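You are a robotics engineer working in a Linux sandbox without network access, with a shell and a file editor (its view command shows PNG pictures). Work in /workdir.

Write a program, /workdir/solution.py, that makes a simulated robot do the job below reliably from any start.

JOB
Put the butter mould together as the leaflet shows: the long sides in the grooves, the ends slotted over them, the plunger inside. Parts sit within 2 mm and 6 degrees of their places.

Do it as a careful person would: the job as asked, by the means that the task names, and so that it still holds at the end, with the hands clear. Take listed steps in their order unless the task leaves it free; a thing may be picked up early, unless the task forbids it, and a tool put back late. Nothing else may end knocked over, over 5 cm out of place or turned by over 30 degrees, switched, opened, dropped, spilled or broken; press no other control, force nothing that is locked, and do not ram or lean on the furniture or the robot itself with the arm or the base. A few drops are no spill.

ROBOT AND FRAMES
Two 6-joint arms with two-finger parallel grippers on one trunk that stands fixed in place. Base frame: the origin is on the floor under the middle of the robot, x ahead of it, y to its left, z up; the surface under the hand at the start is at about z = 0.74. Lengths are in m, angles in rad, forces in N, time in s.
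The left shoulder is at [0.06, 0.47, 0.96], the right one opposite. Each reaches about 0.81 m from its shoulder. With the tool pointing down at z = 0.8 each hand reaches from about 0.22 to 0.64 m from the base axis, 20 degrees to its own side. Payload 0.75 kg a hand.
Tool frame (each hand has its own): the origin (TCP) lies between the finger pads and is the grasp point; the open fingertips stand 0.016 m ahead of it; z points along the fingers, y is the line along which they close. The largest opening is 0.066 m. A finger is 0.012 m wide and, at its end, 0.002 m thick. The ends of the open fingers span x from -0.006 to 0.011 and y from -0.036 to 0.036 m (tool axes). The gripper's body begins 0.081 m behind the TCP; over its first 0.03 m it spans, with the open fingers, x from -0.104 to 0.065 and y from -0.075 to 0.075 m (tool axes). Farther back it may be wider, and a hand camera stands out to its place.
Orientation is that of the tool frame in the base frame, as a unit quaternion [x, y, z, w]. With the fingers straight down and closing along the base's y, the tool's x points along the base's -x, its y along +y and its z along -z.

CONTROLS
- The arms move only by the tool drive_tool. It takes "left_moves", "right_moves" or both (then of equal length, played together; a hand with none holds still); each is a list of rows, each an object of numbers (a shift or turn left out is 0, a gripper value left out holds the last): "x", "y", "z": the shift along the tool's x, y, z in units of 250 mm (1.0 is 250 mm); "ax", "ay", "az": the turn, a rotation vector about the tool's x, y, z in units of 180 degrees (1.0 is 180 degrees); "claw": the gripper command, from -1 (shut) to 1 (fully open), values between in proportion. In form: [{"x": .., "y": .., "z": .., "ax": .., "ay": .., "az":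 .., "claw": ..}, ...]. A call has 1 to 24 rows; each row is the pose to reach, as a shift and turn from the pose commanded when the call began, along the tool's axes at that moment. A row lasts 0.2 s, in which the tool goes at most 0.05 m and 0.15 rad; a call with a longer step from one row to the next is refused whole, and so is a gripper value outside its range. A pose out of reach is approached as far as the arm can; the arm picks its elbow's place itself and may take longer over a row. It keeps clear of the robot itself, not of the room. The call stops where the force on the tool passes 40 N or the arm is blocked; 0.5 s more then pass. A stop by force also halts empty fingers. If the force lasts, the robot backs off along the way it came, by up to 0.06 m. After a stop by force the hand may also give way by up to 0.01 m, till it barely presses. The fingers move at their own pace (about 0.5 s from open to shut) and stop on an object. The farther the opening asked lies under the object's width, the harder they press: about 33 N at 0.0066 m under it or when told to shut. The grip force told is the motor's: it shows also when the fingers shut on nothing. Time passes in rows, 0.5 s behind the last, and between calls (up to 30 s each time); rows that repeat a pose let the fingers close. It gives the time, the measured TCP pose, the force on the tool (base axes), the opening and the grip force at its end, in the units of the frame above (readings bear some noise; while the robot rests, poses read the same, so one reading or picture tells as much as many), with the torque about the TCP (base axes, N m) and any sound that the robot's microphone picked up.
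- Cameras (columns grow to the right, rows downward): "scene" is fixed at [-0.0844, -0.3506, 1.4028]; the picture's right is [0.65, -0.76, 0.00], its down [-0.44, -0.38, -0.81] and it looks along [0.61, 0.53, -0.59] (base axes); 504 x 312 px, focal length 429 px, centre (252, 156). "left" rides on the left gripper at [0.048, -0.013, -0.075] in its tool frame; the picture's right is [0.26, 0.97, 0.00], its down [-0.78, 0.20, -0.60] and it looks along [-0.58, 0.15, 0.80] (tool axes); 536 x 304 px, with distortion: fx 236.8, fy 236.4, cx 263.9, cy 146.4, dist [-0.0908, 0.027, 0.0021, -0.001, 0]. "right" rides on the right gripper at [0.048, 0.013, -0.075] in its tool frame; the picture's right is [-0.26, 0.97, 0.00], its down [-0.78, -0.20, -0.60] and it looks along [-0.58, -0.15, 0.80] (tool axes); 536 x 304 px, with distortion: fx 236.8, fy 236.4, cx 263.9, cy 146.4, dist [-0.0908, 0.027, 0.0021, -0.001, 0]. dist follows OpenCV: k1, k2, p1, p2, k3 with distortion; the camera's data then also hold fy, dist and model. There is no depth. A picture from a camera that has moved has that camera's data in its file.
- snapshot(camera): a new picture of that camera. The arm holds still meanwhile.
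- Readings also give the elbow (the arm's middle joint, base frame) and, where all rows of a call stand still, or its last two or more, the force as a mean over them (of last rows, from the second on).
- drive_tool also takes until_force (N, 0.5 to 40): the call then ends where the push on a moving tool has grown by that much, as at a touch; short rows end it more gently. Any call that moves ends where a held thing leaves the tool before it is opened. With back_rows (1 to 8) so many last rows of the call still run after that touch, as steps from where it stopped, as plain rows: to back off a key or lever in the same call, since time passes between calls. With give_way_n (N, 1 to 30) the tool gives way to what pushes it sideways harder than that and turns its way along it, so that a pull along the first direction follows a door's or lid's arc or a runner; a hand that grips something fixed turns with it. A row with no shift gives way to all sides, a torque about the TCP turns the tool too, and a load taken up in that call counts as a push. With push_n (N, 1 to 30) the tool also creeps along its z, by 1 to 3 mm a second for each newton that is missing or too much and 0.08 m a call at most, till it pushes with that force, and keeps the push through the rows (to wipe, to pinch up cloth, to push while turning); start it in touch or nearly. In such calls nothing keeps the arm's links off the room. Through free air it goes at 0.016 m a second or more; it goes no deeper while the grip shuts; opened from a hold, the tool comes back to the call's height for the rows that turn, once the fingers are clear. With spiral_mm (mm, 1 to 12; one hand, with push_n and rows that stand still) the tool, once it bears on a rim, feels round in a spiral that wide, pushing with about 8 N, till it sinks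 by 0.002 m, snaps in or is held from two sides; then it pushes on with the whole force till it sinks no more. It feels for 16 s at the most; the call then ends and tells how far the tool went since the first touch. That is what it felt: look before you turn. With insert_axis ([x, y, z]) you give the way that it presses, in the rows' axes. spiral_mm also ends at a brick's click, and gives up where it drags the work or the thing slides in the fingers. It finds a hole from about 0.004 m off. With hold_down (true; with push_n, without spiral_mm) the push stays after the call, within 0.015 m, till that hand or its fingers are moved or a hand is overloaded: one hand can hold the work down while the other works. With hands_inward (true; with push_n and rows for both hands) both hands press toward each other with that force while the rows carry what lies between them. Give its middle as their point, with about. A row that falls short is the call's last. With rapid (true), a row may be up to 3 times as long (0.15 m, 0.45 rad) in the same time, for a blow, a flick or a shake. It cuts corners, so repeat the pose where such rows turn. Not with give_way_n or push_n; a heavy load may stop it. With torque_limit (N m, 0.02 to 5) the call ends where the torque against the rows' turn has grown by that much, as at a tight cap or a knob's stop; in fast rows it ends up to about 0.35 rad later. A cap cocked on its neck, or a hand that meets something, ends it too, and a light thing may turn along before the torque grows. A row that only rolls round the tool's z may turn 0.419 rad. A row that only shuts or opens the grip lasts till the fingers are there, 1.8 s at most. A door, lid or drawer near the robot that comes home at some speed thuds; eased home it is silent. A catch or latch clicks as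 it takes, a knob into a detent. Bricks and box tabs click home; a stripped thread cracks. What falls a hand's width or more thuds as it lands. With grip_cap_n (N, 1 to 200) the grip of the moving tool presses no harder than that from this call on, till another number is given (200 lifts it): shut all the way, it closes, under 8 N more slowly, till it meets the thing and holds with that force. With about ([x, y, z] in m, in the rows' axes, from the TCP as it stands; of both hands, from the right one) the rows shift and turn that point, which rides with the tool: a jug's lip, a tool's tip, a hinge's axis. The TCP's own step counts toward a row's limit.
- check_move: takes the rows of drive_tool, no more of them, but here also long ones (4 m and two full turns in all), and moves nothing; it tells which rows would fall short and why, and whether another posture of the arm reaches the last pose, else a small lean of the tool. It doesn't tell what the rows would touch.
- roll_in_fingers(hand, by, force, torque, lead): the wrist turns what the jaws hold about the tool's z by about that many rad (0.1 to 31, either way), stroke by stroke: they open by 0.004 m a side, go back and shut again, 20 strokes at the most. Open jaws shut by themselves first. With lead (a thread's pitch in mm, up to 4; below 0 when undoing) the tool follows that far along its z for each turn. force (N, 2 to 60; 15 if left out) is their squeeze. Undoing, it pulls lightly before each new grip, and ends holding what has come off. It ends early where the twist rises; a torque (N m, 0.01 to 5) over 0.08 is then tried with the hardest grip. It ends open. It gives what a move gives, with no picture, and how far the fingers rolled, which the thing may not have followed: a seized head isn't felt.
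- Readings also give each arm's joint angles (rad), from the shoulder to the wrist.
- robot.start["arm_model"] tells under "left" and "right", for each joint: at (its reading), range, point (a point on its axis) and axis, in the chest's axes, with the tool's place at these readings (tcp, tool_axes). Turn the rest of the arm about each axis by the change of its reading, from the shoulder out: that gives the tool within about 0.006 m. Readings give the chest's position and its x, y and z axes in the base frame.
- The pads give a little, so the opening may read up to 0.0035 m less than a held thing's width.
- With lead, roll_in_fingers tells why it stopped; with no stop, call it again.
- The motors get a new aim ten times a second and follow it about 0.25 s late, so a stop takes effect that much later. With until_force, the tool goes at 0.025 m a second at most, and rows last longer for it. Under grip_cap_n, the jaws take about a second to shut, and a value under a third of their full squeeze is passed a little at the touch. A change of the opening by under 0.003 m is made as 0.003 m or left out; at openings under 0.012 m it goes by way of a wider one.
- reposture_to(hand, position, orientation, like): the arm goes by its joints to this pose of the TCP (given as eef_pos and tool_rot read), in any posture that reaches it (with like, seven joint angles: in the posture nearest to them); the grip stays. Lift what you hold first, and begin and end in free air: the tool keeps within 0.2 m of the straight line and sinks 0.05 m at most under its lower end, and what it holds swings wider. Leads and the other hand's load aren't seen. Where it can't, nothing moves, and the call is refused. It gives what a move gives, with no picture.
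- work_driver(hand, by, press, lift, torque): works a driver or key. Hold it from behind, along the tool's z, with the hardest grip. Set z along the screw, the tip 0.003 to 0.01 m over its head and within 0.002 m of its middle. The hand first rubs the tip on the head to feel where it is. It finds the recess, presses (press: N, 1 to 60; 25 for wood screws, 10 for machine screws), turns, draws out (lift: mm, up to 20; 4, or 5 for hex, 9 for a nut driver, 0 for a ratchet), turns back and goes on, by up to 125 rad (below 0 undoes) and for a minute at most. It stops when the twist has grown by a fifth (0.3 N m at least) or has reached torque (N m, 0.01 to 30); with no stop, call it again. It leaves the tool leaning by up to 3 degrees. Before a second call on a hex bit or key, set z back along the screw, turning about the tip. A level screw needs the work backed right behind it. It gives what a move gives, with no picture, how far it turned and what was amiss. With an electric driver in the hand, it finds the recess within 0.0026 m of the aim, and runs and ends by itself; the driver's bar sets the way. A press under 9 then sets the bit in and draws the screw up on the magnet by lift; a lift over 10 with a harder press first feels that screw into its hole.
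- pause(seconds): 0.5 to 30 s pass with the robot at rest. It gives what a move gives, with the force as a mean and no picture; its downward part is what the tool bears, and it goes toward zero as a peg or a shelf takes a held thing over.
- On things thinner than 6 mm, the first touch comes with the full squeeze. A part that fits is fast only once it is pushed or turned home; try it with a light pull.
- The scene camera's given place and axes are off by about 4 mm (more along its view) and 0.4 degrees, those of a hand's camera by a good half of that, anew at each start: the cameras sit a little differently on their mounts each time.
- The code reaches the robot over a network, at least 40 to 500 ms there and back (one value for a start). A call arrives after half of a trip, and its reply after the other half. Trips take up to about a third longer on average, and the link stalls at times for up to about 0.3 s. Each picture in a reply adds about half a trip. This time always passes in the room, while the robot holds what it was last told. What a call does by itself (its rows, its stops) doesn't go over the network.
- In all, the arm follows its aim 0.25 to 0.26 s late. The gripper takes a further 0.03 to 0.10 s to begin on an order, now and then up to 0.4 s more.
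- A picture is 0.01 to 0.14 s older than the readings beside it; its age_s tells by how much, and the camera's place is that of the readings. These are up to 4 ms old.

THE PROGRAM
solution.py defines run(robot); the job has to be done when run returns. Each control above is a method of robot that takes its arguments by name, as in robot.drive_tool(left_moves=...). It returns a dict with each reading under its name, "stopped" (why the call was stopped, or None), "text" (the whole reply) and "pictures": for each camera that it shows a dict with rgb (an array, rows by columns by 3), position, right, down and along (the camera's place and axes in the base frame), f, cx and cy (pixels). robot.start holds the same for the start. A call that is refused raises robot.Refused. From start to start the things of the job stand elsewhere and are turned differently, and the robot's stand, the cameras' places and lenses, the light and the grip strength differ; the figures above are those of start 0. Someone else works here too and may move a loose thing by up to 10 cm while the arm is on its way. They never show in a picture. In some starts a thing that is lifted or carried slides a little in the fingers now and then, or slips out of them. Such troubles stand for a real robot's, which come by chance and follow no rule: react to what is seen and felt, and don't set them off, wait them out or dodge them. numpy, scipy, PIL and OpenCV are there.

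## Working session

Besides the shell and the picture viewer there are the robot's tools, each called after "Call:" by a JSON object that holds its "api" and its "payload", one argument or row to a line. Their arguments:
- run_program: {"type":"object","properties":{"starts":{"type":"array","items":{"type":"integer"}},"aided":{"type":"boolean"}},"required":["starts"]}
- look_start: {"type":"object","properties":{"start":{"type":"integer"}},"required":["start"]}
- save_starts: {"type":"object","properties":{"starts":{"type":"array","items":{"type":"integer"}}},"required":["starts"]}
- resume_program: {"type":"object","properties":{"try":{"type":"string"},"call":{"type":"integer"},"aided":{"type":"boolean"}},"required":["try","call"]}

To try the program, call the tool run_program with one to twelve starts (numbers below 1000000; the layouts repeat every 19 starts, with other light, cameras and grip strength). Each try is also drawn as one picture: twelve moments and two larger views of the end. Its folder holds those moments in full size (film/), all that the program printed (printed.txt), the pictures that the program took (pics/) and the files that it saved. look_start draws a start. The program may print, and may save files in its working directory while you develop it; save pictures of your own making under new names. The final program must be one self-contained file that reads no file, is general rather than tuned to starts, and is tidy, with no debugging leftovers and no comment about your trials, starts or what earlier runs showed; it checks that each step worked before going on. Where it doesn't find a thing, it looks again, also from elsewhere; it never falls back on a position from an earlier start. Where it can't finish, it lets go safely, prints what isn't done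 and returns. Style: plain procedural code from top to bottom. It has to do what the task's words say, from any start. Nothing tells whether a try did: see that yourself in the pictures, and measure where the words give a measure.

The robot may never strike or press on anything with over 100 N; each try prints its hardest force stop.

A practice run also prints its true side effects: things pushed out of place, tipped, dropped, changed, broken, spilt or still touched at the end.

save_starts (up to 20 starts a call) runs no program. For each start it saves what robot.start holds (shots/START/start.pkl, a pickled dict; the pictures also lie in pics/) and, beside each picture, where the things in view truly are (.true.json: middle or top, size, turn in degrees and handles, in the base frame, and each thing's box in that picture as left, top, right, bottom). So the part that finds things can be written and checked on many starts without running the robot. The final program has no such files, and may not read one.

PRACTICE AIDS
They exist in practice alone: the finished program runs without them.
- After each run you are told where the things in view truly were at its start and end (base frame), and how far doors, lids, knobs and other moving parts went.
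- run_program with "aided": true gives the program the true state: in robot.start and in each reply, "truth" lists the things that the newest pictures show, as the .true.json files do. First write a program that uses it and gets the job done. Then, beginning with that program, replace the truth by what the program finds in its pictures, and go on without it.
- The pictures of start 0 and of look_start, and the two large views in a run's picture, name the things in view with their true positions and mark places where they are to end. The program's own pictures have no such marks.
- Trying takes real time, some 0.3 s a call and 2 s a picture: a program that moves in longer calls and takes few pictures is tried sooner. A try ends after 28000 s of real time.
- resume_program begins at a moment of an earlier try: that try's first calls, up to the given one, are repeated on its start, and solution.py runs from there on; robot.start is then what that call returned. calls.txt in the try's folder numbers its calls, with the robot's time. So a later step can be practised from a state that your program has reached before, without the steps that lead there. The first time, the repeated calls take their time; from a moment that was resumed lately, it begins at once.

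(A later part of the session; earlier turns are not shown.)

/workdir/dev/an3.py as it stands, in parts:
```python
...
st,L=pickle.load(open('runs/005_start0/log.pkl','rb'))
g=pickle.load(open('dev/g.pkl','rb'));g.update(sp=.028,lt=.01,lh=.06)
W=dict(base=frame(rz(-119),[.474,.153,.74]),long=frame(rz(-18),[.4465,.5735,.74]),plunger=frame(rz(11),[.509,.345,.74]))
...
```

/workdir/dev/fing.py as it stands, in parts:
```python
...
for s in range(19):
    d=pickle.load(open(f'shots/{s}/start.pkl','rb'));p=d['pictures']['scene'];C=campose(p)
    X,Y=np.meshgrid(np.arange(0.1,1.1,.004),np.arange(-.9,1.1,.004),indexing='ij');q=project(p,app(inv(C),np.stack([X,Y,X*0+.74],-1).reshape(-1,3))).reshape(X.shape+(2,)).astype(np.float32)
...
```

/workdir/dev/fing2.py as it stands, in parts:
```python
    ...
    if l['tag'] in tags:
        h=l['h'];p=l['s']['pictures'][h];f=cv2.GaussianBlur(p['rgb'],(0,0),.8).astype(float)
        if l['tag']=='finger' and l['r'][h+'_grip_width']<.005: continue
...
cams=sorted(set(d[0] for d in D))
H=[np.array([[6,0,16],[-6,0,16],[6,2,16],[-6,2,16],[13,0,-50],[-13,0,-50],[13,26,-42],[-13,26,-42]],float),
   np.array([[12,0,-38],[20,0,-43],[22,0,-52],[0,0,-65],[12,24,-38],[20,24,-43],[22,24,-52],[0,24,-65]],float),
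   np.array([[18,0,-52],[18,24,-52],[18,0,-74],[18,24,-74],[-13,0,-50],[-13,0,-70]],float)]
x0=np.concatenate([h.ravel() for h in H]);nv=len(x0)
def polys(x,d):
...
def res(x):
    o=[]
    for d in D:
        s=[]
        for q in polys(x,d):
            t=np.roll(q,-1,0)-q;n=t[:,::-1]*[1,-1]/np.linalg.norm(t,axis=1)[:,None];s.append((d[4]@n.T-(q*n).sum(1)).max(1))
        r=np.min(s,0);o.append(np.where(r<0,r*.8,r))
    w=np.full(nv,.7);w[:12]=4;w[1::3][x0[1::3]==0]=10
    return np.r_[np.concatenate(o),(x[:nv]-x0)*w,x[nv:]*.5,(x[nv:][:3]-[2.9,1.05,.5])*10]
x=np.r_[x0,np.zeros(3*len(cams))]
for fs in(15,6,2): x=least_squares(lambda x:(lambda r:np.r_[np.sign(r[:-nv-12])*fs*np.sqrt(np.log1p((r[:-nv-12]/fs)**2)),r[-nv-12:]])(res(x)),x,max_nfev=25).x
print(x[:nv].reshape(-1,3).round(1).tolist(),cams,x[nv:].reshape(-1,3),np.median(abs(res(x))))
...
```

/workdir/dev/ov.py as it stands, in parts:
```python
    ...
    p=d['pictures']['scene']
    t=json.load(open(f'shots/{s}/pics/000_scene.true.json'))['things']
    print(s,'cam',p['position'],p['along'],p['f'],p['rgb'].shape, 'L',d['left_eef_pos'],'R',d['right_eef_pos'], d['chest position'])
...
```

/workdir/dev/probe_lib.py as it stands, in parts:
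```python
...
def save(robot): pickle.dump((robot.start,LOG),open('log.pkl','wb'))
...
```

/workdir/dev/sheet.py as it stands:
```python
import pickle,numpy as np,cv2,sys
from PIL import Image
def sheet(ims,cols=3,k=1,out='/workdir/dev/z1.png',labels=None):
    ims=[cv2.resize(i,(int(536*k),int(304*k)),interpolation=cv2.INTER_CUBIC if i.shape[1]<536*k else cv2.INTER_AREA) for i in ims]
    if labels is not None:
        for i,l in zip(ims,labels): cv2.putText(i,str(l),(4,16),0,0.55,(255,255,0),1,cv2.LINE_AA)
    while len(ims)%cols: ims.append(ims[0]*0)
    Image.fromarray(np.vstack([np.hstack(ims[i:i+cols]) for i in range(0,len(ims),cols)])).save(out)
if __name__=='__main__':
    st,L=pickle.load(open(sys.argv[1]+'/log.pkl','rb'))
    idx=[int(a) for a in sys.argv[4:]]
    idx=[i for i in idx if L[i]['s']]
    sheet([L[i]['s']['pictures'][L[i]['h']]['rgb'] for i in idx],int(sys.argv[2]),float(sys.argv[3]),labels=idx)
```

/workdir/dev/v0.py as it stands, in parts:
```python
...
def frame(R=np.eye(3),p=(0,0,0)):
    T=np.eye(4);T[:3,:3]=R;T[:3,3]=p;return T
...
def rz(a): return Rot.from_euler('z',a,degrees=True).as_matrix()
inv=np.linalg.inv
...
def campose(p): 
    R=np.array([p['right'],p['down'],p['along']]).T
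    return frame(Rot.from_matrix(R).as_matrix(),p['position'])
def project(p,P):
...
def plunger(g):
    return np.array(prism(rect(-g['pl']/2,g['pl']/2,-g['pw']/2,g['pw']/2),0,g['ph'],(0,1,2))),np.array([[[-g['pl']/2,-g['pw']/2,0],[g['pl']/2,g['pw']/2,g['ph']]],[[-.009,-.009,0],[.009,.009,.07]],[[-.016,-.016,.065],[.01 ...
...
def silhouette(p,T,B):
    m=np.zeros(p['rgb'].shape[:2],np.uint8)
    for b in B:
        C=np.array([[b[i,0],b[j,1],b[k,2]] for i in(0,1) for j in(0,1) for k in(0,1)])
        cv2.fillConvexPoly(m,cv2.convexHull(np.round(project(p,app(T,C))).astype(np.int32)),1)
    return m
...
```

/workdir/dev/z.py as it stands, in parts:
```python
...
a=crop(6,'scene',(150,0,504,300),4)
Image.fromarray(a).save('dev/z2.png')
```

View /workdir/dev/z1.png

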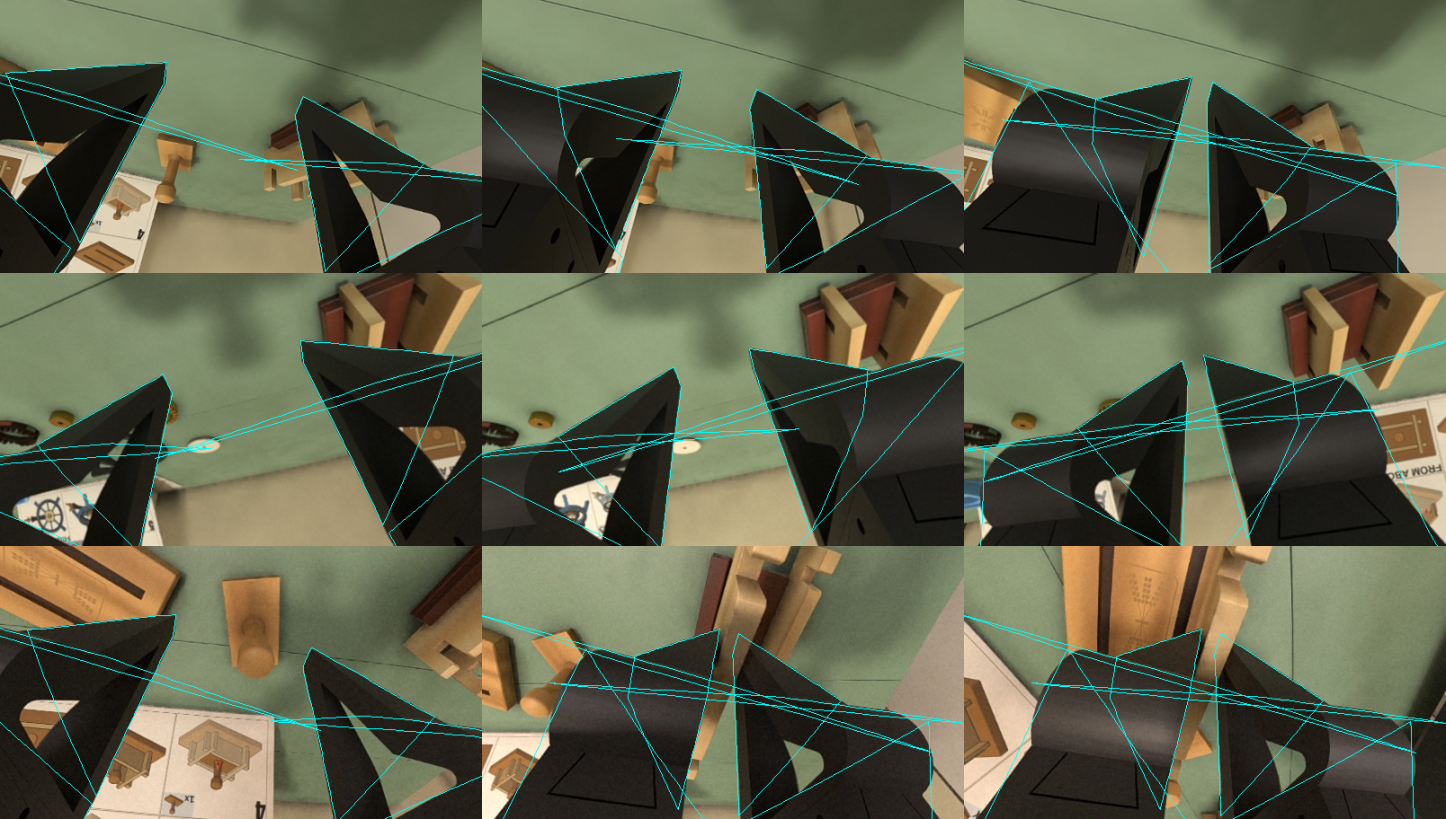

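```bash
cd /workdir; python3 - <<'E'
s=open('dev/fing2.py').read()
a=s.index("H=[np.array");b=s.index("x0=np.conc")
s=s[:a]+"""H=[np.array([[7.6,0,16.5],[-3.3,0,16],[6,2,16],[-6.1,2.1,16],[-22.4,5,-50],[-4.2,2.2,-22],[17.1,23.4,-33.2],[0.6,25.7,-30.7],[11,0,-33]],float),
   np.array([[14,1,-33],[20,1,-38],[24,1,-46],[24,1,-52],[-18,5,-50],[14,25,-33],[20,25,-38],[24,25,-46],[24,25,-52],[-18,25,-60]],float),
   np.array([[24,1,-52],[24,25,-52],[20,1,-72],[20,25,-72],[-18,5,-50],[-5,1,-72]],float)]
"""+s[b:]
s=s.replace("w[1::3][x0[1::3]==0]=10","w[1::3]=4;w[1::3][x0[1::3]==0]=10").replace("for fs in(15,6,2)","for fs in(6,2)")
open('dev/fing2.py','w').write(s)
E
python3 dev/fing2.py
cat > dev/col.py <<'E'
import sys;sys.path.insert(0,'dev')
from v0 import *
import json
from PIL import Image
g=pickle.load(open('dev/g.pkl','rb'));g.update(sp=.028)
canvas=np.zeros((600,1400,3),np.uint8)
def put(v,col,off):
    x=(np.log(v[:,0]/v[:,1])*400+200+off).astype(int);y=(500-np.log(v[:,1]/v[:,2])*400).astype(int);k=(x>=off)&(x<off+700)&(y>=0)&(y<600)
    canvas[y[k],x[k]]=col
S={}
for s in range(19):
    d=pickle.load(open(f'shots/{s}/start.pkl','rb'));p=d['pictures']['scene'];C=campose(p)
    f=cv2.GaussianBlur(p['rgb'].astype(np.float32),(0,0),.8)+4
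    gr=(f[...,1]>1.02*f[...,0])&(f[...,1]>1.15*f[...,2])&(f[...,1]>60);ref=np.median(f[gr],0)
    t=json.load(open(f'shots/{s}/pics/000_scene.true.json'))['things']
    for x in t:
        for name,col in(('base',(255,128,0)),('long',(255,255,0)),('short',(255,255,0)),('plunger',(255,0,255)),('draining',(255,0,0))):
            if name in x['name']:
                T=inv(C)@frame(rz(x['yaw']),x['centre']);h=np.array(x['size'])/2
                m=cv2.erode(silhouette(p,T,[np.array([-h,h])]),np.ones((3,3)))>0
                v=f[m];v=v[(v[:,0]/v[:,1]>ref[0]/ref[1]*1.25)]
                S.setdefault(name,[]).append(np.median(np.log(v/ref),0) if len(v) else np.zeros(3))
                put(v[::3],col,0);put(v[::3]/ref,col,700)
    put(f[gr][::100],(0,255,0),0);put(f[gr][::100]/ref,(0,255,0),700)
for k,v in S.items():
    v=np.array(v);a=np.c_[v[:,1],v[:,0]-v[:,1],v[:,1]-v[:,2]];print(k,np.percentile(a,[5,50,95],axis=0).T.round(2).tolist())
for o in(0,700): canvas[500,o:o+700]=128;canvas[:,200+o]=128
Image.fromarray(canvas).save('dev/z2.png')
E
python3 dev/col.py
```

```text
[[8.3, 0.2, 16.6], [-1.9, 0.1, 15.7], [6.0, 2.0, 16.0], [-5.8, 2.5, 15.9], [-25.2, 6.6, -48.9], [-4.1, 2.7, -21.8], [16.4, 23.0, -28.5], [2.8, 25.8, -24.8], [11.2, 1.3, -22.6], [17.3, 3.8, -43.8], [23.4, 2.0, -44.6], [27.7, 2.4, -48.0], [25.0, 1.6, -43.9], [-5.6, 7.3, -45.9], [14.0, 25.0, -33.0], [18.1, 25.0, -34.2], [26.9, 25.8, -46.6], [27.2, 26.0, -52.4], [-13.5, 24.8, -38.4], [17.6, 7.9, -61.6], [27.7, 25.6, -53.3], [10.4, 3.2, -73.8], [12.5, 29.2, -65.3], [-24.6, 6.3, -50.5], [-7.3, 1.5, -71.4]] ['005_start0left', '006_start2left', '006_start2right'] [[ 3.   0.7  0.2]
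 [-2.1 -2.1 -0.7]
 [-1.3  0.4 -0.6]] 0.598090073623223
base [[-0.12, -0.06, -0.02], [0.42, 0.45, 0.46], [0.25, 0.26, 0.29]]
long [[-0.8, -0.29, 0.01], [0.28, 0.33, 0.38], [0.11, 0.18, 0.28]]
short [[-0.78, -0.51, -0.03], [0.3, 0.35, 0.42], [0.09, 0.21, 0.33]]
plunger [[-0.42, -0.18, -0.1], [0.39, 0.42, 0.44], [0.24, 0.28, 0.31]]
draining [[-1.06, -0.72, -0.2], [0.34, 0.4, 0.57], [0.07, 0.2, 0.26]]
```

View /workdir/dev/z1.png

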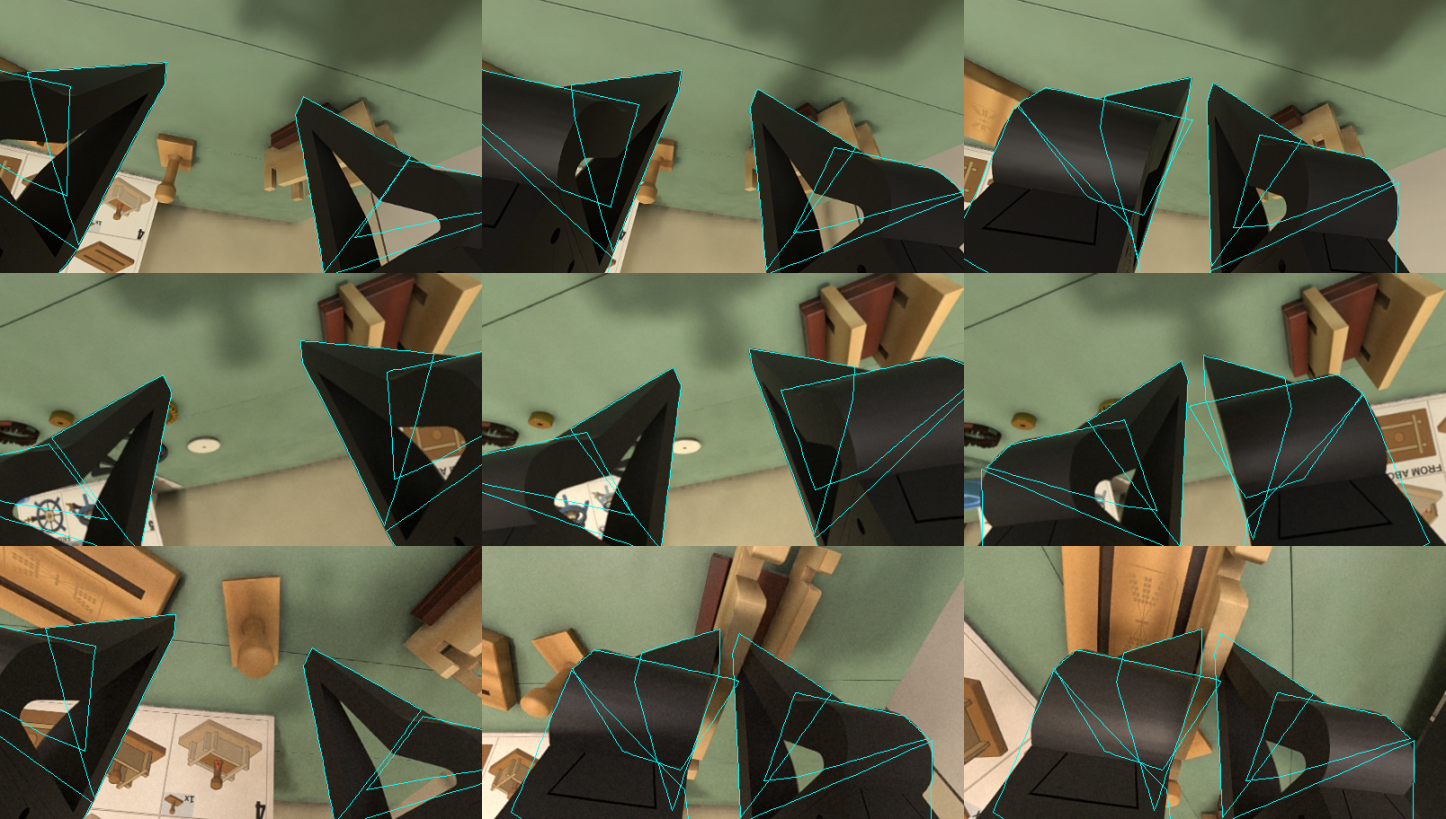

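View /workdir/dev/z2.png

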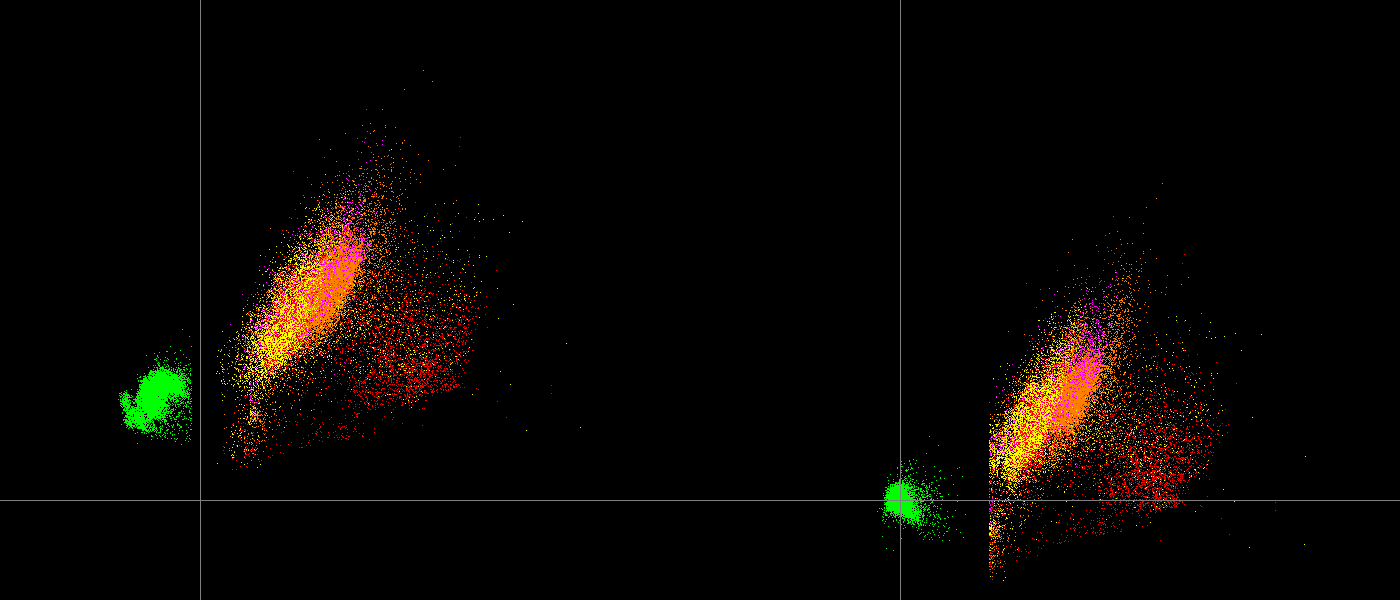

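```bash
cd /workdir
mkdir -p src; cat > src/p1.py <<'E'
"""Puts the butter mould together: long sides, ends, plunger.

The parts are found by colour and then measured by fitting their edges in the hand cameras' pictures. The same
measurements calibrate the arms. The left hand does all the fitting; what it can't reach is brought to it first.
Poses are 4x4 matrices in the robot's base frame. A part's frame has its origin in the middle of its underside,
x along its length and z up.
"""
import cv2
import numpy as np
from numpy.linalg import inv, norm
from scipy.optimize import least_squares, minimize
from scipy.spatial.transform import Rotation

MM = 0.001
DEG = np.pi / 180
TABLE_Z = 0.74


# ---------------------------------------------------------------- poses

def shift(x=0.0, y=0.0, z=0.0):
    pose = np.eye(4)
    pose[:3, 3] = x, y, z
    return pose


def turn(axis, angle):
    i, j = {"x": (1, 2), "y": (2, 0), "z": (0, 1)}[axis]
    pose = np.eye(4)
    pose[i, i] = pose[j, j] = np.cos(angle)
    pose[j, i] = np.sin(angle)
    pose[i, j] = -pose[j, i]
    return pose


def from_vector(vector):
    """The pose of a shift and a rotation vector."""
    pose = shift(*vector[:3])
    pose[:3, :3] = Rotation.from_rotvec(vector[3:]).as_matrix()
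    return pose


def to_vector(pose):
    return np.r_[pose[:3, 3], Rotation.from_matrix(pose[:3, :3]).as_rotvec()]


def carry(pose, points):
    return points @ pose[:3, :3].T + pose[:3, 3]


def on_table(x, y, yaw):
    return shift(x, y, TABLE_Z) @ turn("z", yaw)


def yaw_of(pose):
    return np.arctan2(pose[1, 0], pose[0, 0])


def wrap(angle, period=2 * np.pi):
    return (angle + period / 2) % period - period / 2


def apart(a, b):
    """Distance and angle between two poses."""
    vector = to_vector(inv(a) @ b)
    return norm(vector[:3]), norm(vector[3:])


HALF_TURN = turn("z", np.pi)


# ---------------------------------------------------------------- shapes of the things

TABLE, WOOD, BLOCK, GROOVE = range(4)
THICK = 10 * MM
BASE_TOP = 22 * MM
GROOVE_Y, GROOVE_WIDTH, GROOVE_LENGTH, GROOVE_DEPTH = 33.5 * MM, 11.1 * MM, 152.5 * MM, 7 * MM
NOTCH_X = 55 * MM
LONG_LENGTH, LONG_HEIGHT = 150 * MM, 60 * MM
END_LENGTH, END_HEIGHT = 112 * MM, 52.6 * MM
PLUNGER_LENGTH, PLUNGER_WIDTH, KNOB_Z = 99 * MM, 55 * MM, 76 * MM
RACK_Y, RACK_FLOOR = 28 * MM, 8 * MM


def box(x0, x1, y0, y1, z0, z1):
    return np.array([[x0, y0, z0], [x1, y1, z1]])


def corners(block):
    return np.array([[x, y, z] for x in block[:, 0] for y in block[:, 1] for z in block[:, 2]])


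def box_edges(block):
    points = corners(block)
    return [(points[i], points[i + step]) for step in (1, 2, 4) for i in range(8) if not i & step]


def make_shape(edges, boxes, stuff):
    """A shape is points along its edges, for fitting, and boxes of some stuff, for what hides what."""
    points, tangents = [], []
    for a, b in edges:
        count = int(norm(b - a) / (2 * MM))
        points += [a + (b - a) * i / count for i in range(1, count)]
        tangents += [(b - a) / norm(b - a)] * max(count - 1, 0)
    return {"points": np.array(points), "tangents": np.array(tangents), "boxes": np.array(boxes),
            "stuff": np.array(stuff)}


def join(*parts):
    """One shape out of (shape, pose) pairs that stand square to each other."""
    return {"points": np.vstack([carry(pose, shape["points"]) for shape, pose in parts]),
            "tangents": np.vstack([shape["tangents"] @ pose[:3, :3].T for shape, pose in parts]),
            "boxes": np.vstack([np.sort(carry(pose, shape["boxes"]), axis=1) for shape, pose in parts]),
            "stuff": np.concatenate([shape["stuff"] for shape, _ in parts])}


def board_shape(length, height, notch_x, notches_up):
    """A board on its edge, with two chamfered notches."""
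    half, gap, lead, floor, neck = length / 2, 5.55 * MM, 7.2 * MM, height - 26.8 * MM, height - 3 * MM
    outline = [(-half, 0), (half, 0), (half, height)]
    for x in (notch_x, -notch_x):
        outline += [(x + lead, height), (x + gap, neck), (x + gap, floor), (x - gap, floor), (x - gap, neck),
                    (x - lead, height)]
    outline = np.array(outline + [(-half, height)])
    faces = [np.insert(outline, 1, y, axis=1) for y in (-THICK / 2, THICK / 2)]
    edges = [pair for face in faces for pair in zip(face, np.roll(face, 1, axis=0))] + list(zip(*faces))
    spans = [(-half, half, floor)]
    for side, top in ((gap, neck), (lead, height)):
        spans += [(-half, -notch_x - side, top), (side - notch_x, notch_x - side, top), (notch_x + side, half, top)]
    boxes = [box(x0, x1, -THICK / 2, THICK / 2, 0, top) for x0, x1, top in spans]
    shape = make_shape(edges, boxes, [WOOD] * len(boxes))
    return shape if notches_up else join((shape, shift(z=height) @ turn("x", np.pi)))


def base_shape(open_grooves):
    slab = box(-95 * MM, 95 * MM, -67.5 * MM, 67.5 * MM, 0, BASE_TOP)
    grooves = [box(-GROOVE_LENGTH / 2, GROOVE_LENGTH / 2, y - GROOVE_WIDTH / 2, y + GROOVE_WIDTH / 2,
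                   BASE_TOP - MM, BASE_TOP + 0.02 * MM) for y in open_grooves]
    rims = [(a, b) for groove in grooves for a, b in box_edges(groove) if min(a[2], b[2]) > BASE_TOP]
    return make_shape(box_edges(slab) + rims, [slab] + grooves, [WOOD] + [GROOVE] * len(grooves))


def plunger_shape():
    plate = box(-PLUNGER_LENGTH / 2, PLUNGER_LENGTH / 2, -PLUNGER_WIDTH / 2, PLUNGER_WIDTH / 2, 0, THICK)
    boxes = [plate]
    for radius, z0, z1 in ((9 * MM, THICK, 67 * MM), (14 * MM, 67 * MM, 85 * MM)):
        for a, b in ((0.97, 0.35), (0.73, 0.73), (0.35, 0.97)):
            boxes.append(box(-a * radius, a * radius, -b * radius, b * radius, z0, z1))
    return make_shape(box_edges(plate), boxes, [WOOD] * len(boxes))


def block_shape():
    slab = box(-45 * MM, 45 * MM, -50 * MM, 50 * MM, 0, 20 * MM)
    return make_shape(box_edges(slab), [slab], [BLOCK])


SHAPES = {"long": board_shape(LONG_LENGTH, LONG_HEIGHT, NOTCH_X, True),
          "end": board_shape(END_LENGTH, END_HEIGHT, GROOVE_Y, False),
          "plunger": plunger_shape(),
          "block": block_shape()}

# One finger as convex hulls in the tool frame, y counted outward from its pad.
FINGER = [MM * np.array(hull) for hull in (
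    [(8.3, 0.2, 16.6), (-1.9, 0.1, 15.7), (6, 2, 16), (-5.8, 2.5, 15.9), (-25.2, 6.6, -48.9), (16.4, 23, -28.5),
     (2.8, 25.8, -24.8), (11.2, 1.3, -22.6)],
    [(17.3, 3.8, -43.8), (25, 6, -45), (27, 7, -52), (-5.6, 7.3, -45.9), (14, 25, -33), (18.1, 25, -34.2),
     (26.9, 25.8, -46.6), (27.2, 26, -52.4), (-13.5, 24.8, -38.4)],
    [(27, 7, -52), (27.7, 25.6, -53.3), (10.4, 3.2, -73.8), (12.5, 29.2, -65.3), (-24.6, 6.3, -50.5),
     (-7.3, 1.5, -71.4)])]

E
cat > src/p2.py <<'E'

# ---------------------------------------------------------------- pictures

def camera_pose(picture):
    pose = shift(*picture["position"])
    pose[:3, :3] = Rotation.from_matrix(np.array([picture[k] for k in ("right", "down", "along")]).T).as_matrix()
    return pose


def make_view(picture):
    """The picture without distortion, with its colours sorted into table, wood and draining block."""
    rgb = np.asarray(picture["rgb"], np.float32)
    focal, centre = picture["f"], np.array([picture["cx"], picture["cy"]]) - 0.5
    valid = np.ones(rgb.shape[:2], np.float32)
    if "dist" in picture:
        pad = np.array([32, 16])
        old = np.array([[focal, 0, centre[0]], [0, picture["fy"], centre[1]], [0, 0, 1]])
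        centre = centre + pad
        new = np.array([[focal, 0, centre[0]], [0, focal, centre[1]], [0, 0, 1]])
        size = (rgb.shape[1] + 2 * int(pad[0]), rgb.shape[0] + 2 * int(pad[1]))
        maps = cv2.initUndistortRectifyMap(old, np.array(picture["dist"], float), None, new, size, cv2.CV_32FC1)
        rgb = np.clip(cv2.remap(rgb, *maps, cv2.INTER_CUBIC, borderMode=cv2.BORDER_REPLICATE), 0, 255)
        valid = cv2.remap(valid, *maps, cv2.INTER_NEAREST)
    smooth = cv2.GaussianBlur(rgb, (0, 0), 0.8) + 4
    red, green, blue = smooth.transpose(2, 0, 1)
    greenish = (green > 1.02 * red) & (green > 1.1 * blue) & (green > 50)
    table = np.median(smooth[greenish], axis=0) if greenish.sum() > 300 else np.array([112.0, 126.0, 98.0])
    level = np.log(smooth / table).astype(np.float32)
    light, warm, yellow = level.mean(2), level[..., 0] - level[..., 1], level[..., 1] - level[..., 2]
    block = (warm > 0.38) & (warm - 0.6 * yellow > 0.42) & (light < -0.25)
    soft = np.log((cv2.GaussianBlur(rgb, (0, 0), 0.6) + 20) / (table + 16))
    return {"focal": focal, "centre": centre, "valid": valid > 0, "light": light,
            "table": (abs(warm) < 0.11) & (yellow > -0.13) & (light > -1.0),
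            "wood": (warm > 0.2) & (yellow > 0.03) & (light > -1.3) & ~block,
            "block": block,
            "linear": ((cv2.GaussianBlur(rgb, (0, 0), 0.5) / table) ** 2.2).astype(np.float32),
            "tones": np.dstack([soft.mean(2), 2.5 * (soft[..., 0] - soft[..., 1]),
                                soft[..., 1] - soft[..., 2]]).astype(np.float32)}


def project(view, points):
    return view["focal"] * points[..., :2] / np.maximum(points[..., 2:], 4 * MM) + view["centre"]


def rays_of(view, pixels):
    return np.c_[(pixels - view["centre"]) / view["focal"], np.ones(len(pixels))]


def grow(mask, pixels):
    kernel = cv2.getStructuringElement(cv2.MORPH_ELLIPSE, (2 * pixels + 1,) * 2)
    return cv2.dilate(mask.astype(np.uint8), kernel) > 0


def fill_hull(canvas, pixels, value):
    hull = cv2.convexHull(np.round(np.clip(pixels, -4000, 4000) * 8).astype(np.int32))
    cv2.fillConvexPoly(canvas, hull, int(value), shift=3)


def draw_fingers(view, tool, opening, hulls=FINGER):
    """Where the fingers are in the picture; tool is in the camera's frame."""
    canvas = np.zeros(view["valid"].shape, np.uint8)
    for hull in hulls:
        for side in (1, -1):
            fill_hull(canvas, project(view, carry(tool, (hull + [0, opening / 2, 0]) * [1, side, 1])), 1)
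    return canvas > 0


def hide_fingers(view, tool, opening):
    plain = (view["wood"] & (view["light"] > -0.9)) | (view["table"] & (view["light"] > -0.5))
    fingers = grow(draw_fingers(view, tool, opening), 4) & ~plain
    view["valid"] = view["valid"] & ~grow(cv2.morphologyEx(fingers.astype(np.uint8), cv2.MORPH_OPEN, None), 1)


def find_camera_mount(view, mount, opening):
    """The camera's true place on the hand, from where the fingertips show."""
    dark = cv2.GaussianBlur(np.clip((-0.75 - view["light"]) * 4, -1, 1), (0, 0), 0.7)
    tips = np.arange(dark.shape[0])[:, None] < 0.62 * dark.shape[0]
    near = grow(draw_fingers(view, inv(mount), opening, FINGER[:1]), 25) & tips & view["valid"]

    def misfit(offset):
        mask = draw_fingers(view, inv(mount @ shift(*offset * MM)), opening, FINGER[:2])
        rim = near & grow(~mask, 7)
        return 3 * offset @ offset + dark[rim & grow(mask, 7) & ~mask].sum() - dark[rim & mask].sum()

    first = min((np.array([x, y, 0.0]) for x in range(-6, 7) for y in range(-6, 7)), key=misfit)
    simplex = first + np.vstack([np.zeros(3), np.eye(3)])
    best = minimize(misfit, first, method="Nelder-Mead", options={"initial_simplex": simplex, "xatol": 0.05})
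    return mount @ shift(*best.x * MM)


def draw_shape(view, shape, pose):
    """The shape's stuff in each pixel; pose is in the camera's frame."""
    canvas = np.zeros(view["valid"].shape, np.uint8)
    for i in np.argsort(shape["stuff"] != BLOCK, kind="stable"):
        points = carry(pose, corners(shape["boxes"][i]))
        if points[:, 2].min() > 10 * MM:
            fill_hull(canvas, project(view, points), shape["stuff"][i])
    return canvas


def cast(rays, bodies):
    """Depth, stuff and face of what each ray of the camera meets first among the (shape, pose) bodies."""
    depth, stuff, face = np.full(len(rays), 9.0), np.full(len(rays), TABLE), np.zeros(len(rays), int)
    rows = np.arange(len(rays))
    for number, (shape, pose) in enumerate(bodies):
        way = rays @ pose[:3, :3]
        way[abs(way) < 1e-9] = 1e-9
        steps = (shape["boxes"] - inv(pose)[:3, 3])[:, :, None] / way
        enter, leave = np.minimum(steps[:, 0], steps[:, 1]), np.maximum(steps[:, 0], steps[:, 1]).min(2)
        reach = enter.max(2)
        reach[(reach > leave) | (reach < 0)] = 9.0
        first = reach.argmin(0)
        closer = reach[first, rows] < depth
        depth[closer] = reach[first, rows][closer]
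        stuff[closer] = shape["stuff"][first][closer]
        face[closer] = 1 + 3 * number + enter[first, rows].argmax(1)[closer]
    return depth, stuff, face


# ---------------------------------------------------------------- fitting a shape's edges

# How light, warmth and yellowness change across an edge from one stuff to another.
TONES = {TABLE: np.array([0, 0, 0]), WOOD: np.array([0, 1, 0.2]), BLOCK: np.array([-0.8, 1.1, 0]),
         GROOVE: np.array([-1.2, 0.7, -0.2])}


def edge_normals(view, points, tangents):
    along = project(view, points + 0.1 * MM * tangents) - project(view, points)
    length = norm(along, axis=1)
    return along[:, ::-1] * [1, -1] / (length[:, None] + 1e-12), length * 20


def visible_edges(view, shape, pose, others):
    """The edge points that show, the change of tone expected across each (0 if unknown) and their weights."""
    points = carry(pose, shape["points"])
    pixels = project(view, points)
    height, width = view["valid"].shape
    chosen = np.flatnonzero((points[:, 2] > 0.02) & (pixels > 1).all(1) & (pixels < [width - 2, height - 2]).all(1))
    column, row = np.round(pixels[chosen]).astype(int).T
    chosen = chosen[~grow(~view["valid"], 2)[row, column]]
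    bodies = [(shape, pose)] + others
    chosen = chosen[cast(rays_of(view, pixels[chosen]), bodies)[0] > points[chosen, 2] - 0.7 * MM]
    normals, spacing = edge_normals(view, points[chosen], shape["tangents"][chosen] @ pose[:3, :3].T)
    beside = [cast(rays_of(view, pixels[chosen] + step * normals), bodies) for step in (-3, -0.4, 0.4, 3)]
    stuff, face = np.array([hit[1] for hit in beside]), np.array([hit[2] for hit in beside])
    tones = np.array([TONES[k] for k in range(4)])
    change = tones[stuff[2]] - tones[stuff[1]]
    change /= norm(change, axis=1, keepdims=True) + 1e-9
    outline = stuff[1] != stuff[2]
    crowded = (stuff[0] != stuff[1]) | (stuff[2] != stuff[3])
    crowded |= ~outline & ((face[0] != face[1]) | (face[2] != face[3]))
    weights = np.minimum(spacing / 3, 1) * np.where(outline, 1, 0.5) * np.where(crowded, 0.15, 1)
    weights *= np.where((stuff[1] == WOOD) | (stuff[2] == WOOD), 1, 0.4)
    return chosen, change, weights


def match_edges(view, pixels, normals, change, reach):
    """How far along its normal each edge point finds an edge in the picture, and how clear that edge is."""
    steps = np.arange(-reach - 3.5, reach + 3.6, 0.5)
    line = pixels[:, None] + steps[:, None] * normals[:, None]
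    sideways = normals[:, None, ::-1] * [1, -1]

    def profile(image):
        spots = [(line + k * sideways).astype(np.float32) for k in (-1, 0, 1)]
        return sum(cv2.remap(image, s[..., 0], s[..., 1], cv2.INTER_LINEAR, borderMode=cv2.BORDER_REPLICATE)
                   for s in spots) / 3

    tones = profile(view["tones"])
    slope = np.roll(tones, -2, 1) - np.roll(tones, 2, 1)
    signed = (slope * change[:, None]).sum(2)
    strength = np.where(change.any(1)[:, None], signed, norm(slope, axis=2))
    strength[profile((~view["valid"]).astype(np.float32)) > 0] = 0
    peaks = (strength >= np.roll(strength, 1, 1)) & (strength > np.roll(strength, -1, 1)) & (abs(steps) <= reach)
    merit = peaks * np.clip(strength, 0, 0.35) * np.exp(-0.5 * (steps / (0.7 * reach)) ** 2)
    rows, best = np.arange(len(pixels)), np.clip(merit.argmax(1), 7, len(steps) - 8)
    # The place itself comes from linear light, in which blur doesn't shift an edge.
    window = best[:, None] + np.arange(-4, 5)
    colours = profile(view["linear"])[rows[:, None], window]
    rise = np.maximum((np.diff(colours, axis=1) * (colours[:, -1:] - colours[:, :1])).sum(2), 0) + 1e-12
    offset = (rise * (steps[window[:, 1:]] - 0.25)).sum(1) / rise.sum(1)
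    return offset, np.clip((strength[rows, best] - 0.04) / 0.1, 0, 1) * (merit.max(1) > 0)


def fit_edges(view, shape, guess, others, leeway, reaches=(10, 10, 7, 5, 4, 3, 2.5)):
    """Fits the shape's pose in the camera's frame, within about leeway (6 numbers, its own axes) of the guess."""
    pose, prior = guess, np.diag(1 / np.asarray(leeway) ** 2)
    for step, reach in enumerate(reaches):
        if step % 2 == 0:
            chosen, change, weights = visible_edges(view, shape, pose, others)
            if weights.sum() < 5:
                return {"pose": guess, "support": 0.0, "match": 0.0, "spread": inv(prior)}
        local = shape["points"][chosen]
        pixels = project(view, carry(pose, local))
        normals, _ = edge_normals(view, carry(pose, local), shape["tangents"][chosen] @ pose[:3, :3].T)
        offset, clear = match_edges(view, pixels, normals, change, reach)
        found = pixels + offset[:, None] * normals
        for _ in range(3):
            points = carry(pose, local)
            error = ((project(view, points) - found) * normals).sum(1)
            pull = np.c_[normals, -(normals * points[:, :2]).sum(1) / points[:, 2]] * view["focal"] / points[:, 2:]
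            pull = pull @ pose[:3, :3]
            jacobian = np.c_[pull, np.cross(local, pull)]
            trust = weights * clear / (1 + (error / (0.22 * reach)) ** 2)
            information = jacobian.T @ (jacobian * trust[:, None]) + prior
            gradient = jacobian.T @ (trust * error) + prior @ to_vector(inv(guess) @ pose)
            pose = pose @ from_vector(-np.linalg.solve(information, gradient))
    agrees = weights * (clear > 0.3) * (abs(error) < 1.0)
    outline = weights * np.where(change.any(1), 1, 0.3)
    return {"pose": pose, "support": agrees.sum(), "spread": inv(information),
            "match": (outline * (agrees > 0)).sum() / outline.sum()}


# ---------------------------------------------------------------- finding a shape by its colours

def colour_evidence(view, others):
    """Per stuff, how much each pixel speaks for it. What the other bodies cover tells nothing."""
    usable = view["valid"].copy()
    for shape, pose in others:
        usable &= draw_shape(view, shape, pose) == TABLE
    table, wood, block = (view[k] * usable.astype(np.float32) for k in ("table", "wood", "block"))
    pale = usable * (view["light"] > 0.1) * (1 - wood) * (1 - table)
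    dark = usable * (view["light"] < -0.6) * (1 - table)
    return {TABLE: 0.6 * table - wood - block, WOOD: wood - table - pale - 0.4 * block,
            BLOCK: block + 0.3 * (dark - block) - table - pale - 0.4 * wood, GROOVE: dark - table - pale}


def slide_shape(view, evidence, shape, pose, reach):
    """Slides the shape's outline over the picture; gives the best score (1 at most) and its shift in pixels."""
    drawn = draw_shape(view, shape, pose)
    if not drawn.any():
        return -1.0, np.zeros(2)
    border = int(np.clip(7 * MM * view["focal"] / pose[2, 3], 2, 9))
    x, y, width, height = cv2.boundingRect(drawn)
    x, y = x - border, y - border
    width, height = width + 2 * border, height + 2 * border
    drawn = np.pad(drawn, border)[y + border:y + border + height, x + border:x + border + width]
    total, pad = 0, reach + border
    for stuff, image in evidence.items():
        stencil = (grow(drawn, border) & (drawn == TABLE) if stuff == TABLE else drawn == stuff).astype(np.float32)
        if stencil.any():
            area = np.pad(image.astype(np.float32), pad)[y + border:, x + border:]
            total = total + cv2.matchTemplate(area[:height + 2 * reach, :width + 2 * reach], stencil, cv2.TM_CCORR)
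    _, best, _, place = cv2.minMaxLoc(total)
    return best / (0.6 * grow(drawn, border).sum() + 0.4 * np.count_nonzero(drawn)), np.array(place) - reach


def drop_to_height(view, camera, pixels, height):
    rays = rays_of(view, np.atleast_2d(pixels)) @ camera[:3, :3].T
    return camera[:3, 3] + rays * ((height - camera[2, 3]) / np.minimum(rays[:, 2], -0.05))[:, None]


def search_near(view, camera, evidence, shape, seed, yaws, reach):
    """The best (score, pose) of the shape, resting like seed and turned by one of the yaws, near the seed."""
    middle = (shape["boxes"][:, 0].min(0) + shape["boxes"][:, 1].max(0)) / 2
    best = (-1.0, seed)
    for yaw in yaws:
        pose = shift(*seed[:3, 3]) @ turn("z", yaw) @ shift(*-seed[:3, 3]) @ seed
        score, moved = slide_shape(view, evidence, shape, inv(camera) @ pose, reach)
        if score > best[0]:
            point = carry(pose, middle)
            pixel = project(view, carry(inv(camera), point)) + moved
            best = (score, shift(*drop_to_height(view, camera, pixel, point[2])[0] - point) @ pose)
    return best


def search_table(view, camera, shape, others, rest=np.eye(4)):
    """Likely poses of the shape anywhere on the table, the best first. rest is how it lies there."""
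    evidence = colour_evidence(view, others)
    things = (evidence[WOOD] > 0.5) | (evidence[BLOCK] > 0.5)
    things = cv2.morphologyEx(things.astype(np.uint8), cv2.MORPH_OPEN, np.ones((2, 2)))
    rows, columns = np.nonzero(things & grow(view["table"], 6))
    spots = drop_to_height(view, camera, np.c_[columns, rows], TABLE_Z + 0.02)[:, :2]
    spots = spots[(spots > [0.18, -0.6]).all(1) & (spots < [0.85, 0.9]).all(1)]
    seeds = []
    while len(spots) > 15 and len(seeds) < 24:
        sample = spots[::len(spots) // 200 + 1]
        near = norm(sample[:, None] - spots, axis=2) < 0.06
        seeds.append(spots[near[near.sum(1).argmax()]].mean(0))
        spots = spots[norm(spots - seeds[-1], axis=1) > 0.07]
    found = []
    for x, y in seeds:
        seed = on_table(x, y, 0) @ rest
        scale = view["focal"] / norm(seed[:3, 3] - camera[:3, 3])
        found.append(search_near(view, camera, evidence, shape, seed, np.arange(0, 180, 15) * DEG,
                                 int(0.06 * scale) + 2) + (scale,))
    found = sorted(found, key=lambda item: -item[0])[:4]
    found = [search_near(view, camera, evidence, shape, pose, np.arange(-12, 13, 4) * DEG, int(0.015 * scale) + 2)
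             for _, pose, scale in found]
    return sorted(found, key=lambda item: -item[0])

E
cat > dev/t_scene.py <<'E'
import sys,json,pickle,time;sys.path.insert(0,'dev')
exec(open('src/p1.py').read()+open('src/p2.py').read())
np.set_printoptions(linewidth=200,suppress=True,precision=1)
def rack(k): return join((SHAPES['block'],np.eye(4)),*[(SHAPES[k],shift(0,s*RACK_Y,RACK_FLOOR)) for s in(1,-1)])
SH=dict(base=base_shape([GROOVE_Y,-GROOVE_Y]),long=rack('long'),short=rack('end'),plunger=SHAPES['plunger'])
for s in map(int,sys.argv[1:]):
    d=pickle.load(open(f'shots/{s}/start.pkl','rb'));p=d['pictures']['scene'];C=camera_pose(p);v=make_view(p)
    t=json.load(open(f'shots/{s}/pics/000_scene.true.json'))['things'];others=[];o=[];t0=time.time()
    for k,sh in SH.items():
        tt=[x for x in t if k in x['name']];c=np.mean([x['centre'] for x in tt],0)
        F=search_table(v,C,sh,others);f=fit_edges(v,sh,inv(C)@F[0][1],others,[.01,.01,.002,.005,.005,.1],(3,3,2.5,2,2))
        P=C@f['pose'];others.append((sh,f['pose']))
        second=[a for a,b in F if norm(b[:2,3]-F[0][1][:2,3])>.04]+[-1]
        o.append('%s %.2f/%.2f m%.2f e%3.0f %4.1f'%(k[:2],F[0][0],second[0],f['match'],norm(P[:2,3]-c[:2])*1e3,wrap(yaw_of(P)-tt[0]['yaw']*DEG,np.pi)/DEG))
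    ms=[]
    for h in('left','right'):
        T=shift(*d[h+'_eef_pos']);T[:3,:3]=Rotation.from_quat(d[h+'_tool_rot']).as_matrix();m=inv(T)@camera_pose(d['pictures'][h])
        ms.append((inv(m)@find_camera_mount(make_view(d['pictures'][h]),m,d[h+'_grip_width']))[:3,3]*1e3)
    print(s,' | '.join(o),*ms,'%.1fs'%(time.time()-t0))
E
python3 dev/t_scene.py $(seq 0 18)
```

```text
0 ba 0.88/-1.00 m0.87 e  5 -0.2 | lo 0.83/0.69 m0.95 e  0 -0.1 | sh 0.81/0.02 m0.99 e  4  0.8 | pl 0.88/-1.00 m0.81 e  3  0.8 [-2.9 -1.2  0.8] [ 0.7 -2.5  5.2] 2.6s
1 ba 0.60/0.27 m0.61 e  2  0.2 | lo 0.79/0.48 m0.98 e  5  0.3 | sh 0.80/0.19 m0.94 e  0 -0.2 | pl 0.90/0.27 m0.79 e  0  0.2 [ 1.3 -1.2  3.5] [-0.7  1.9 -0.9] 2.5s
2 ba 0.85/-1.00 m0.89 e  8 -0.2 | lo 0.74/0.45 m0.91 e  7 -0.9 | sh 0.70/-1.00 m0.91 e 13 -0.9 | pl 0.86/0.71 m0.72 e  9 -2.0 [1.8 1.2 2.6] [ 1.5 -1.4  2.9] 3.4s
3 ba 0.79/-1.00 m0.85 e  3 -0.3 | lo 0.77/-1.00 m0.93 e  6 -0.5 | sh 0.68/0.46 m0.86 e  5 -0.6 | pl 0.87/0.72 m0.60 e 10 -1.4 [-1.9 -2.5  6.1] [-1.6  1.1  1.4] 3.2s
4 ba 0.80/-1.00 m0.82 e 13 -0.4 | lo 0.85/0.48 m0.91 e 16  0.7 | sh 0.80/0.35 m0.96 e 11 -0.1 | pl 0.89/0.68 m1.00 e 19  0.1 [ 0.5 -1.3  0.8] [-1.2  1.2  2.4] 2.7s
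5 ba 0.83/0.63 m0.76 e  7 -0.1 | lo 0.78/0.55 m0.92 e  9 -0.0 | sh 0.70/0.55 m0.86 e  7 -0.2 | pl 0.91/0.73 m0.94 e 12 -1.0 [ 1.  -1.8  3. ] [-0.2  1.8  0.6] 2.8s
6 ba 0.91/-1.00 m1.00 e  3  0.1 | lo 0.69/-1.00 m0.73 e  6  0.2 | sh 0.83/0.20 m0.98 e  1  0.4 | pl 0.88/0.53 m1.00 e  6  0.6 [-1.  -2.2  3.9] [-0.3 -2.  -1.3] 2.6s
7 ba 0.85/-1.00 m0.77 e  9  0.5 | lo 0.80/-1.00 m0.96 e  5  0.4 | sh 0.72/0.33 m0.87 e 14 -0.4 | pl 0.90/0.54 m0.96 e 11 -2.4 [ 0.6 -0.3  1.6] [ 0.2 -1.7  0.5] 2.9s
8 ba 0.60/0.52 m0.52 e 14  0.2 | lo 0.61/-1.00 m0.77 e 19  0.7 | sh 0.74/0.47 m0.88 e  6  0.5 | pl 0.75/0.36 m0.75 e 11  5.1 [ 0.7 -2.4 -1.2] [ 2.2 -0.8  0.2] 2.2s
9 ba 0.88/-1.00 m0.90 e  7  0.3 | lo 0.84/-1.00 m0.97 e  3  0.3 | sh 0.75/0.05 m0.87 e  6  0.6 | pl 0.89/-1.00 m0.85 e  7  0.2 [ 0.5 -0.5  5.3] [-1.6  3.6  0.1] 2.7s
10 ba 0.83/-1.00 m0.96 e 17 -0.1 | lo 0.81/0.53 m0.93 e 14 -0.5 | sh 0.53/0.51 m0.74 e 18  0.2 | pl 0.88/0.38 m0.96 e 12 -0.5 [1.4 0.  1.9] [-0.  -0.4 -5.7] 2.3s
11 ba 0.82/-1.00 m0.94 e  7 -0.2 | lo 0.78/0.46 m0.95 e  8 -0.4 | sh 0.58/0.40 m0.15 e931 -66.5 | pl 0.89/0.71 m0.80 e 12 -0.8 [ 0.  -2.4  2.9] [ 1.4 -1.4  5.8] 2.7s
12 ba 0.81/0.68 m0.74 e  5  0.1 | lo 0.72/0.60 m0.92 e  7 -0.0 | sh 0.70/0.48 m0.94 e  5 -0.6 | pl 0.90/0.73 m0.90 e  8  0.2 [-0.6  0.   3.2] [ 0.9 -0.3 -0. ] 3.0s
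13 ba 0.84/-1.00 m0.76 e  7 -0.3 | lo 0.47/0.38 m0.65 e  8  0.7 | sh 0.50/0.05 m0.75 e  6  1.0 | pl 0.87/-1.00 m0.82 e 10 -2.8 [-1.2 -0.4  6. ] [2.9 2.8 1.5] 2.2s
14 ba 0.91/-1.00 m1.00 e  4  0.2 | lo 0.74/0.40 m0.94 e  3 -0.0 | sh 0.71/-1.00 m0.96 e  4  0.2 | pl 0.90/0.58 m0.89 e  3 -0.6 [ 0.8 -0.3  4.6] [1.  0.6 1.3] 3.2s
15 ba 0.78/-1.00 m0.68 e  7  0.9 | lo 0.62/0.38 m0.71 e 14  0.1 | sh 0.80/0.29 m0.98 e  7  0.5 | pl 0.69/0.54 m0.82 e 11  0.6 [-2.2 -2.2 -0.6] [-1.   2.9  3.5] 2.7s
16 ba 0.69/-1.00 m0.73 e  6  0.5 | lo 0.83/-1.00 m0.93 e 10  0.1 | sh 0.74/0.19 m0.81 e  5  0.5 | pl 0.88/0.37 m0.99 e 11 -0.1 [ 0.7 -3.1  3. ] [-0.9  0.3  1.5] 2.3s
17 ba 0.79/-1.00 m0.78 e  6  0.4 | lo 0.80/0.46 m0.95 e  3 -0.2 | sh 0.57/0.49 m0.24 e1051 -55.6 | pl 0.90/0.74 m0.92 e  8  2.7 [0.6 0.3 2.8] [-0.2 -0.2 -1.8] 2.8s
18 ba 0.84/-1.00 m0.92 e 11  0.2 | lo 0.85/-1.00 m0.96 e 14 -0.1 | sh 0.65/0.12 m0.72 e  9 -0.6 | pl 0.91/-1.00 m0.82 e 14 -0.1 [ 0.2 -1.   5.1] [1.4 1.2 5.4] 2.6s
```

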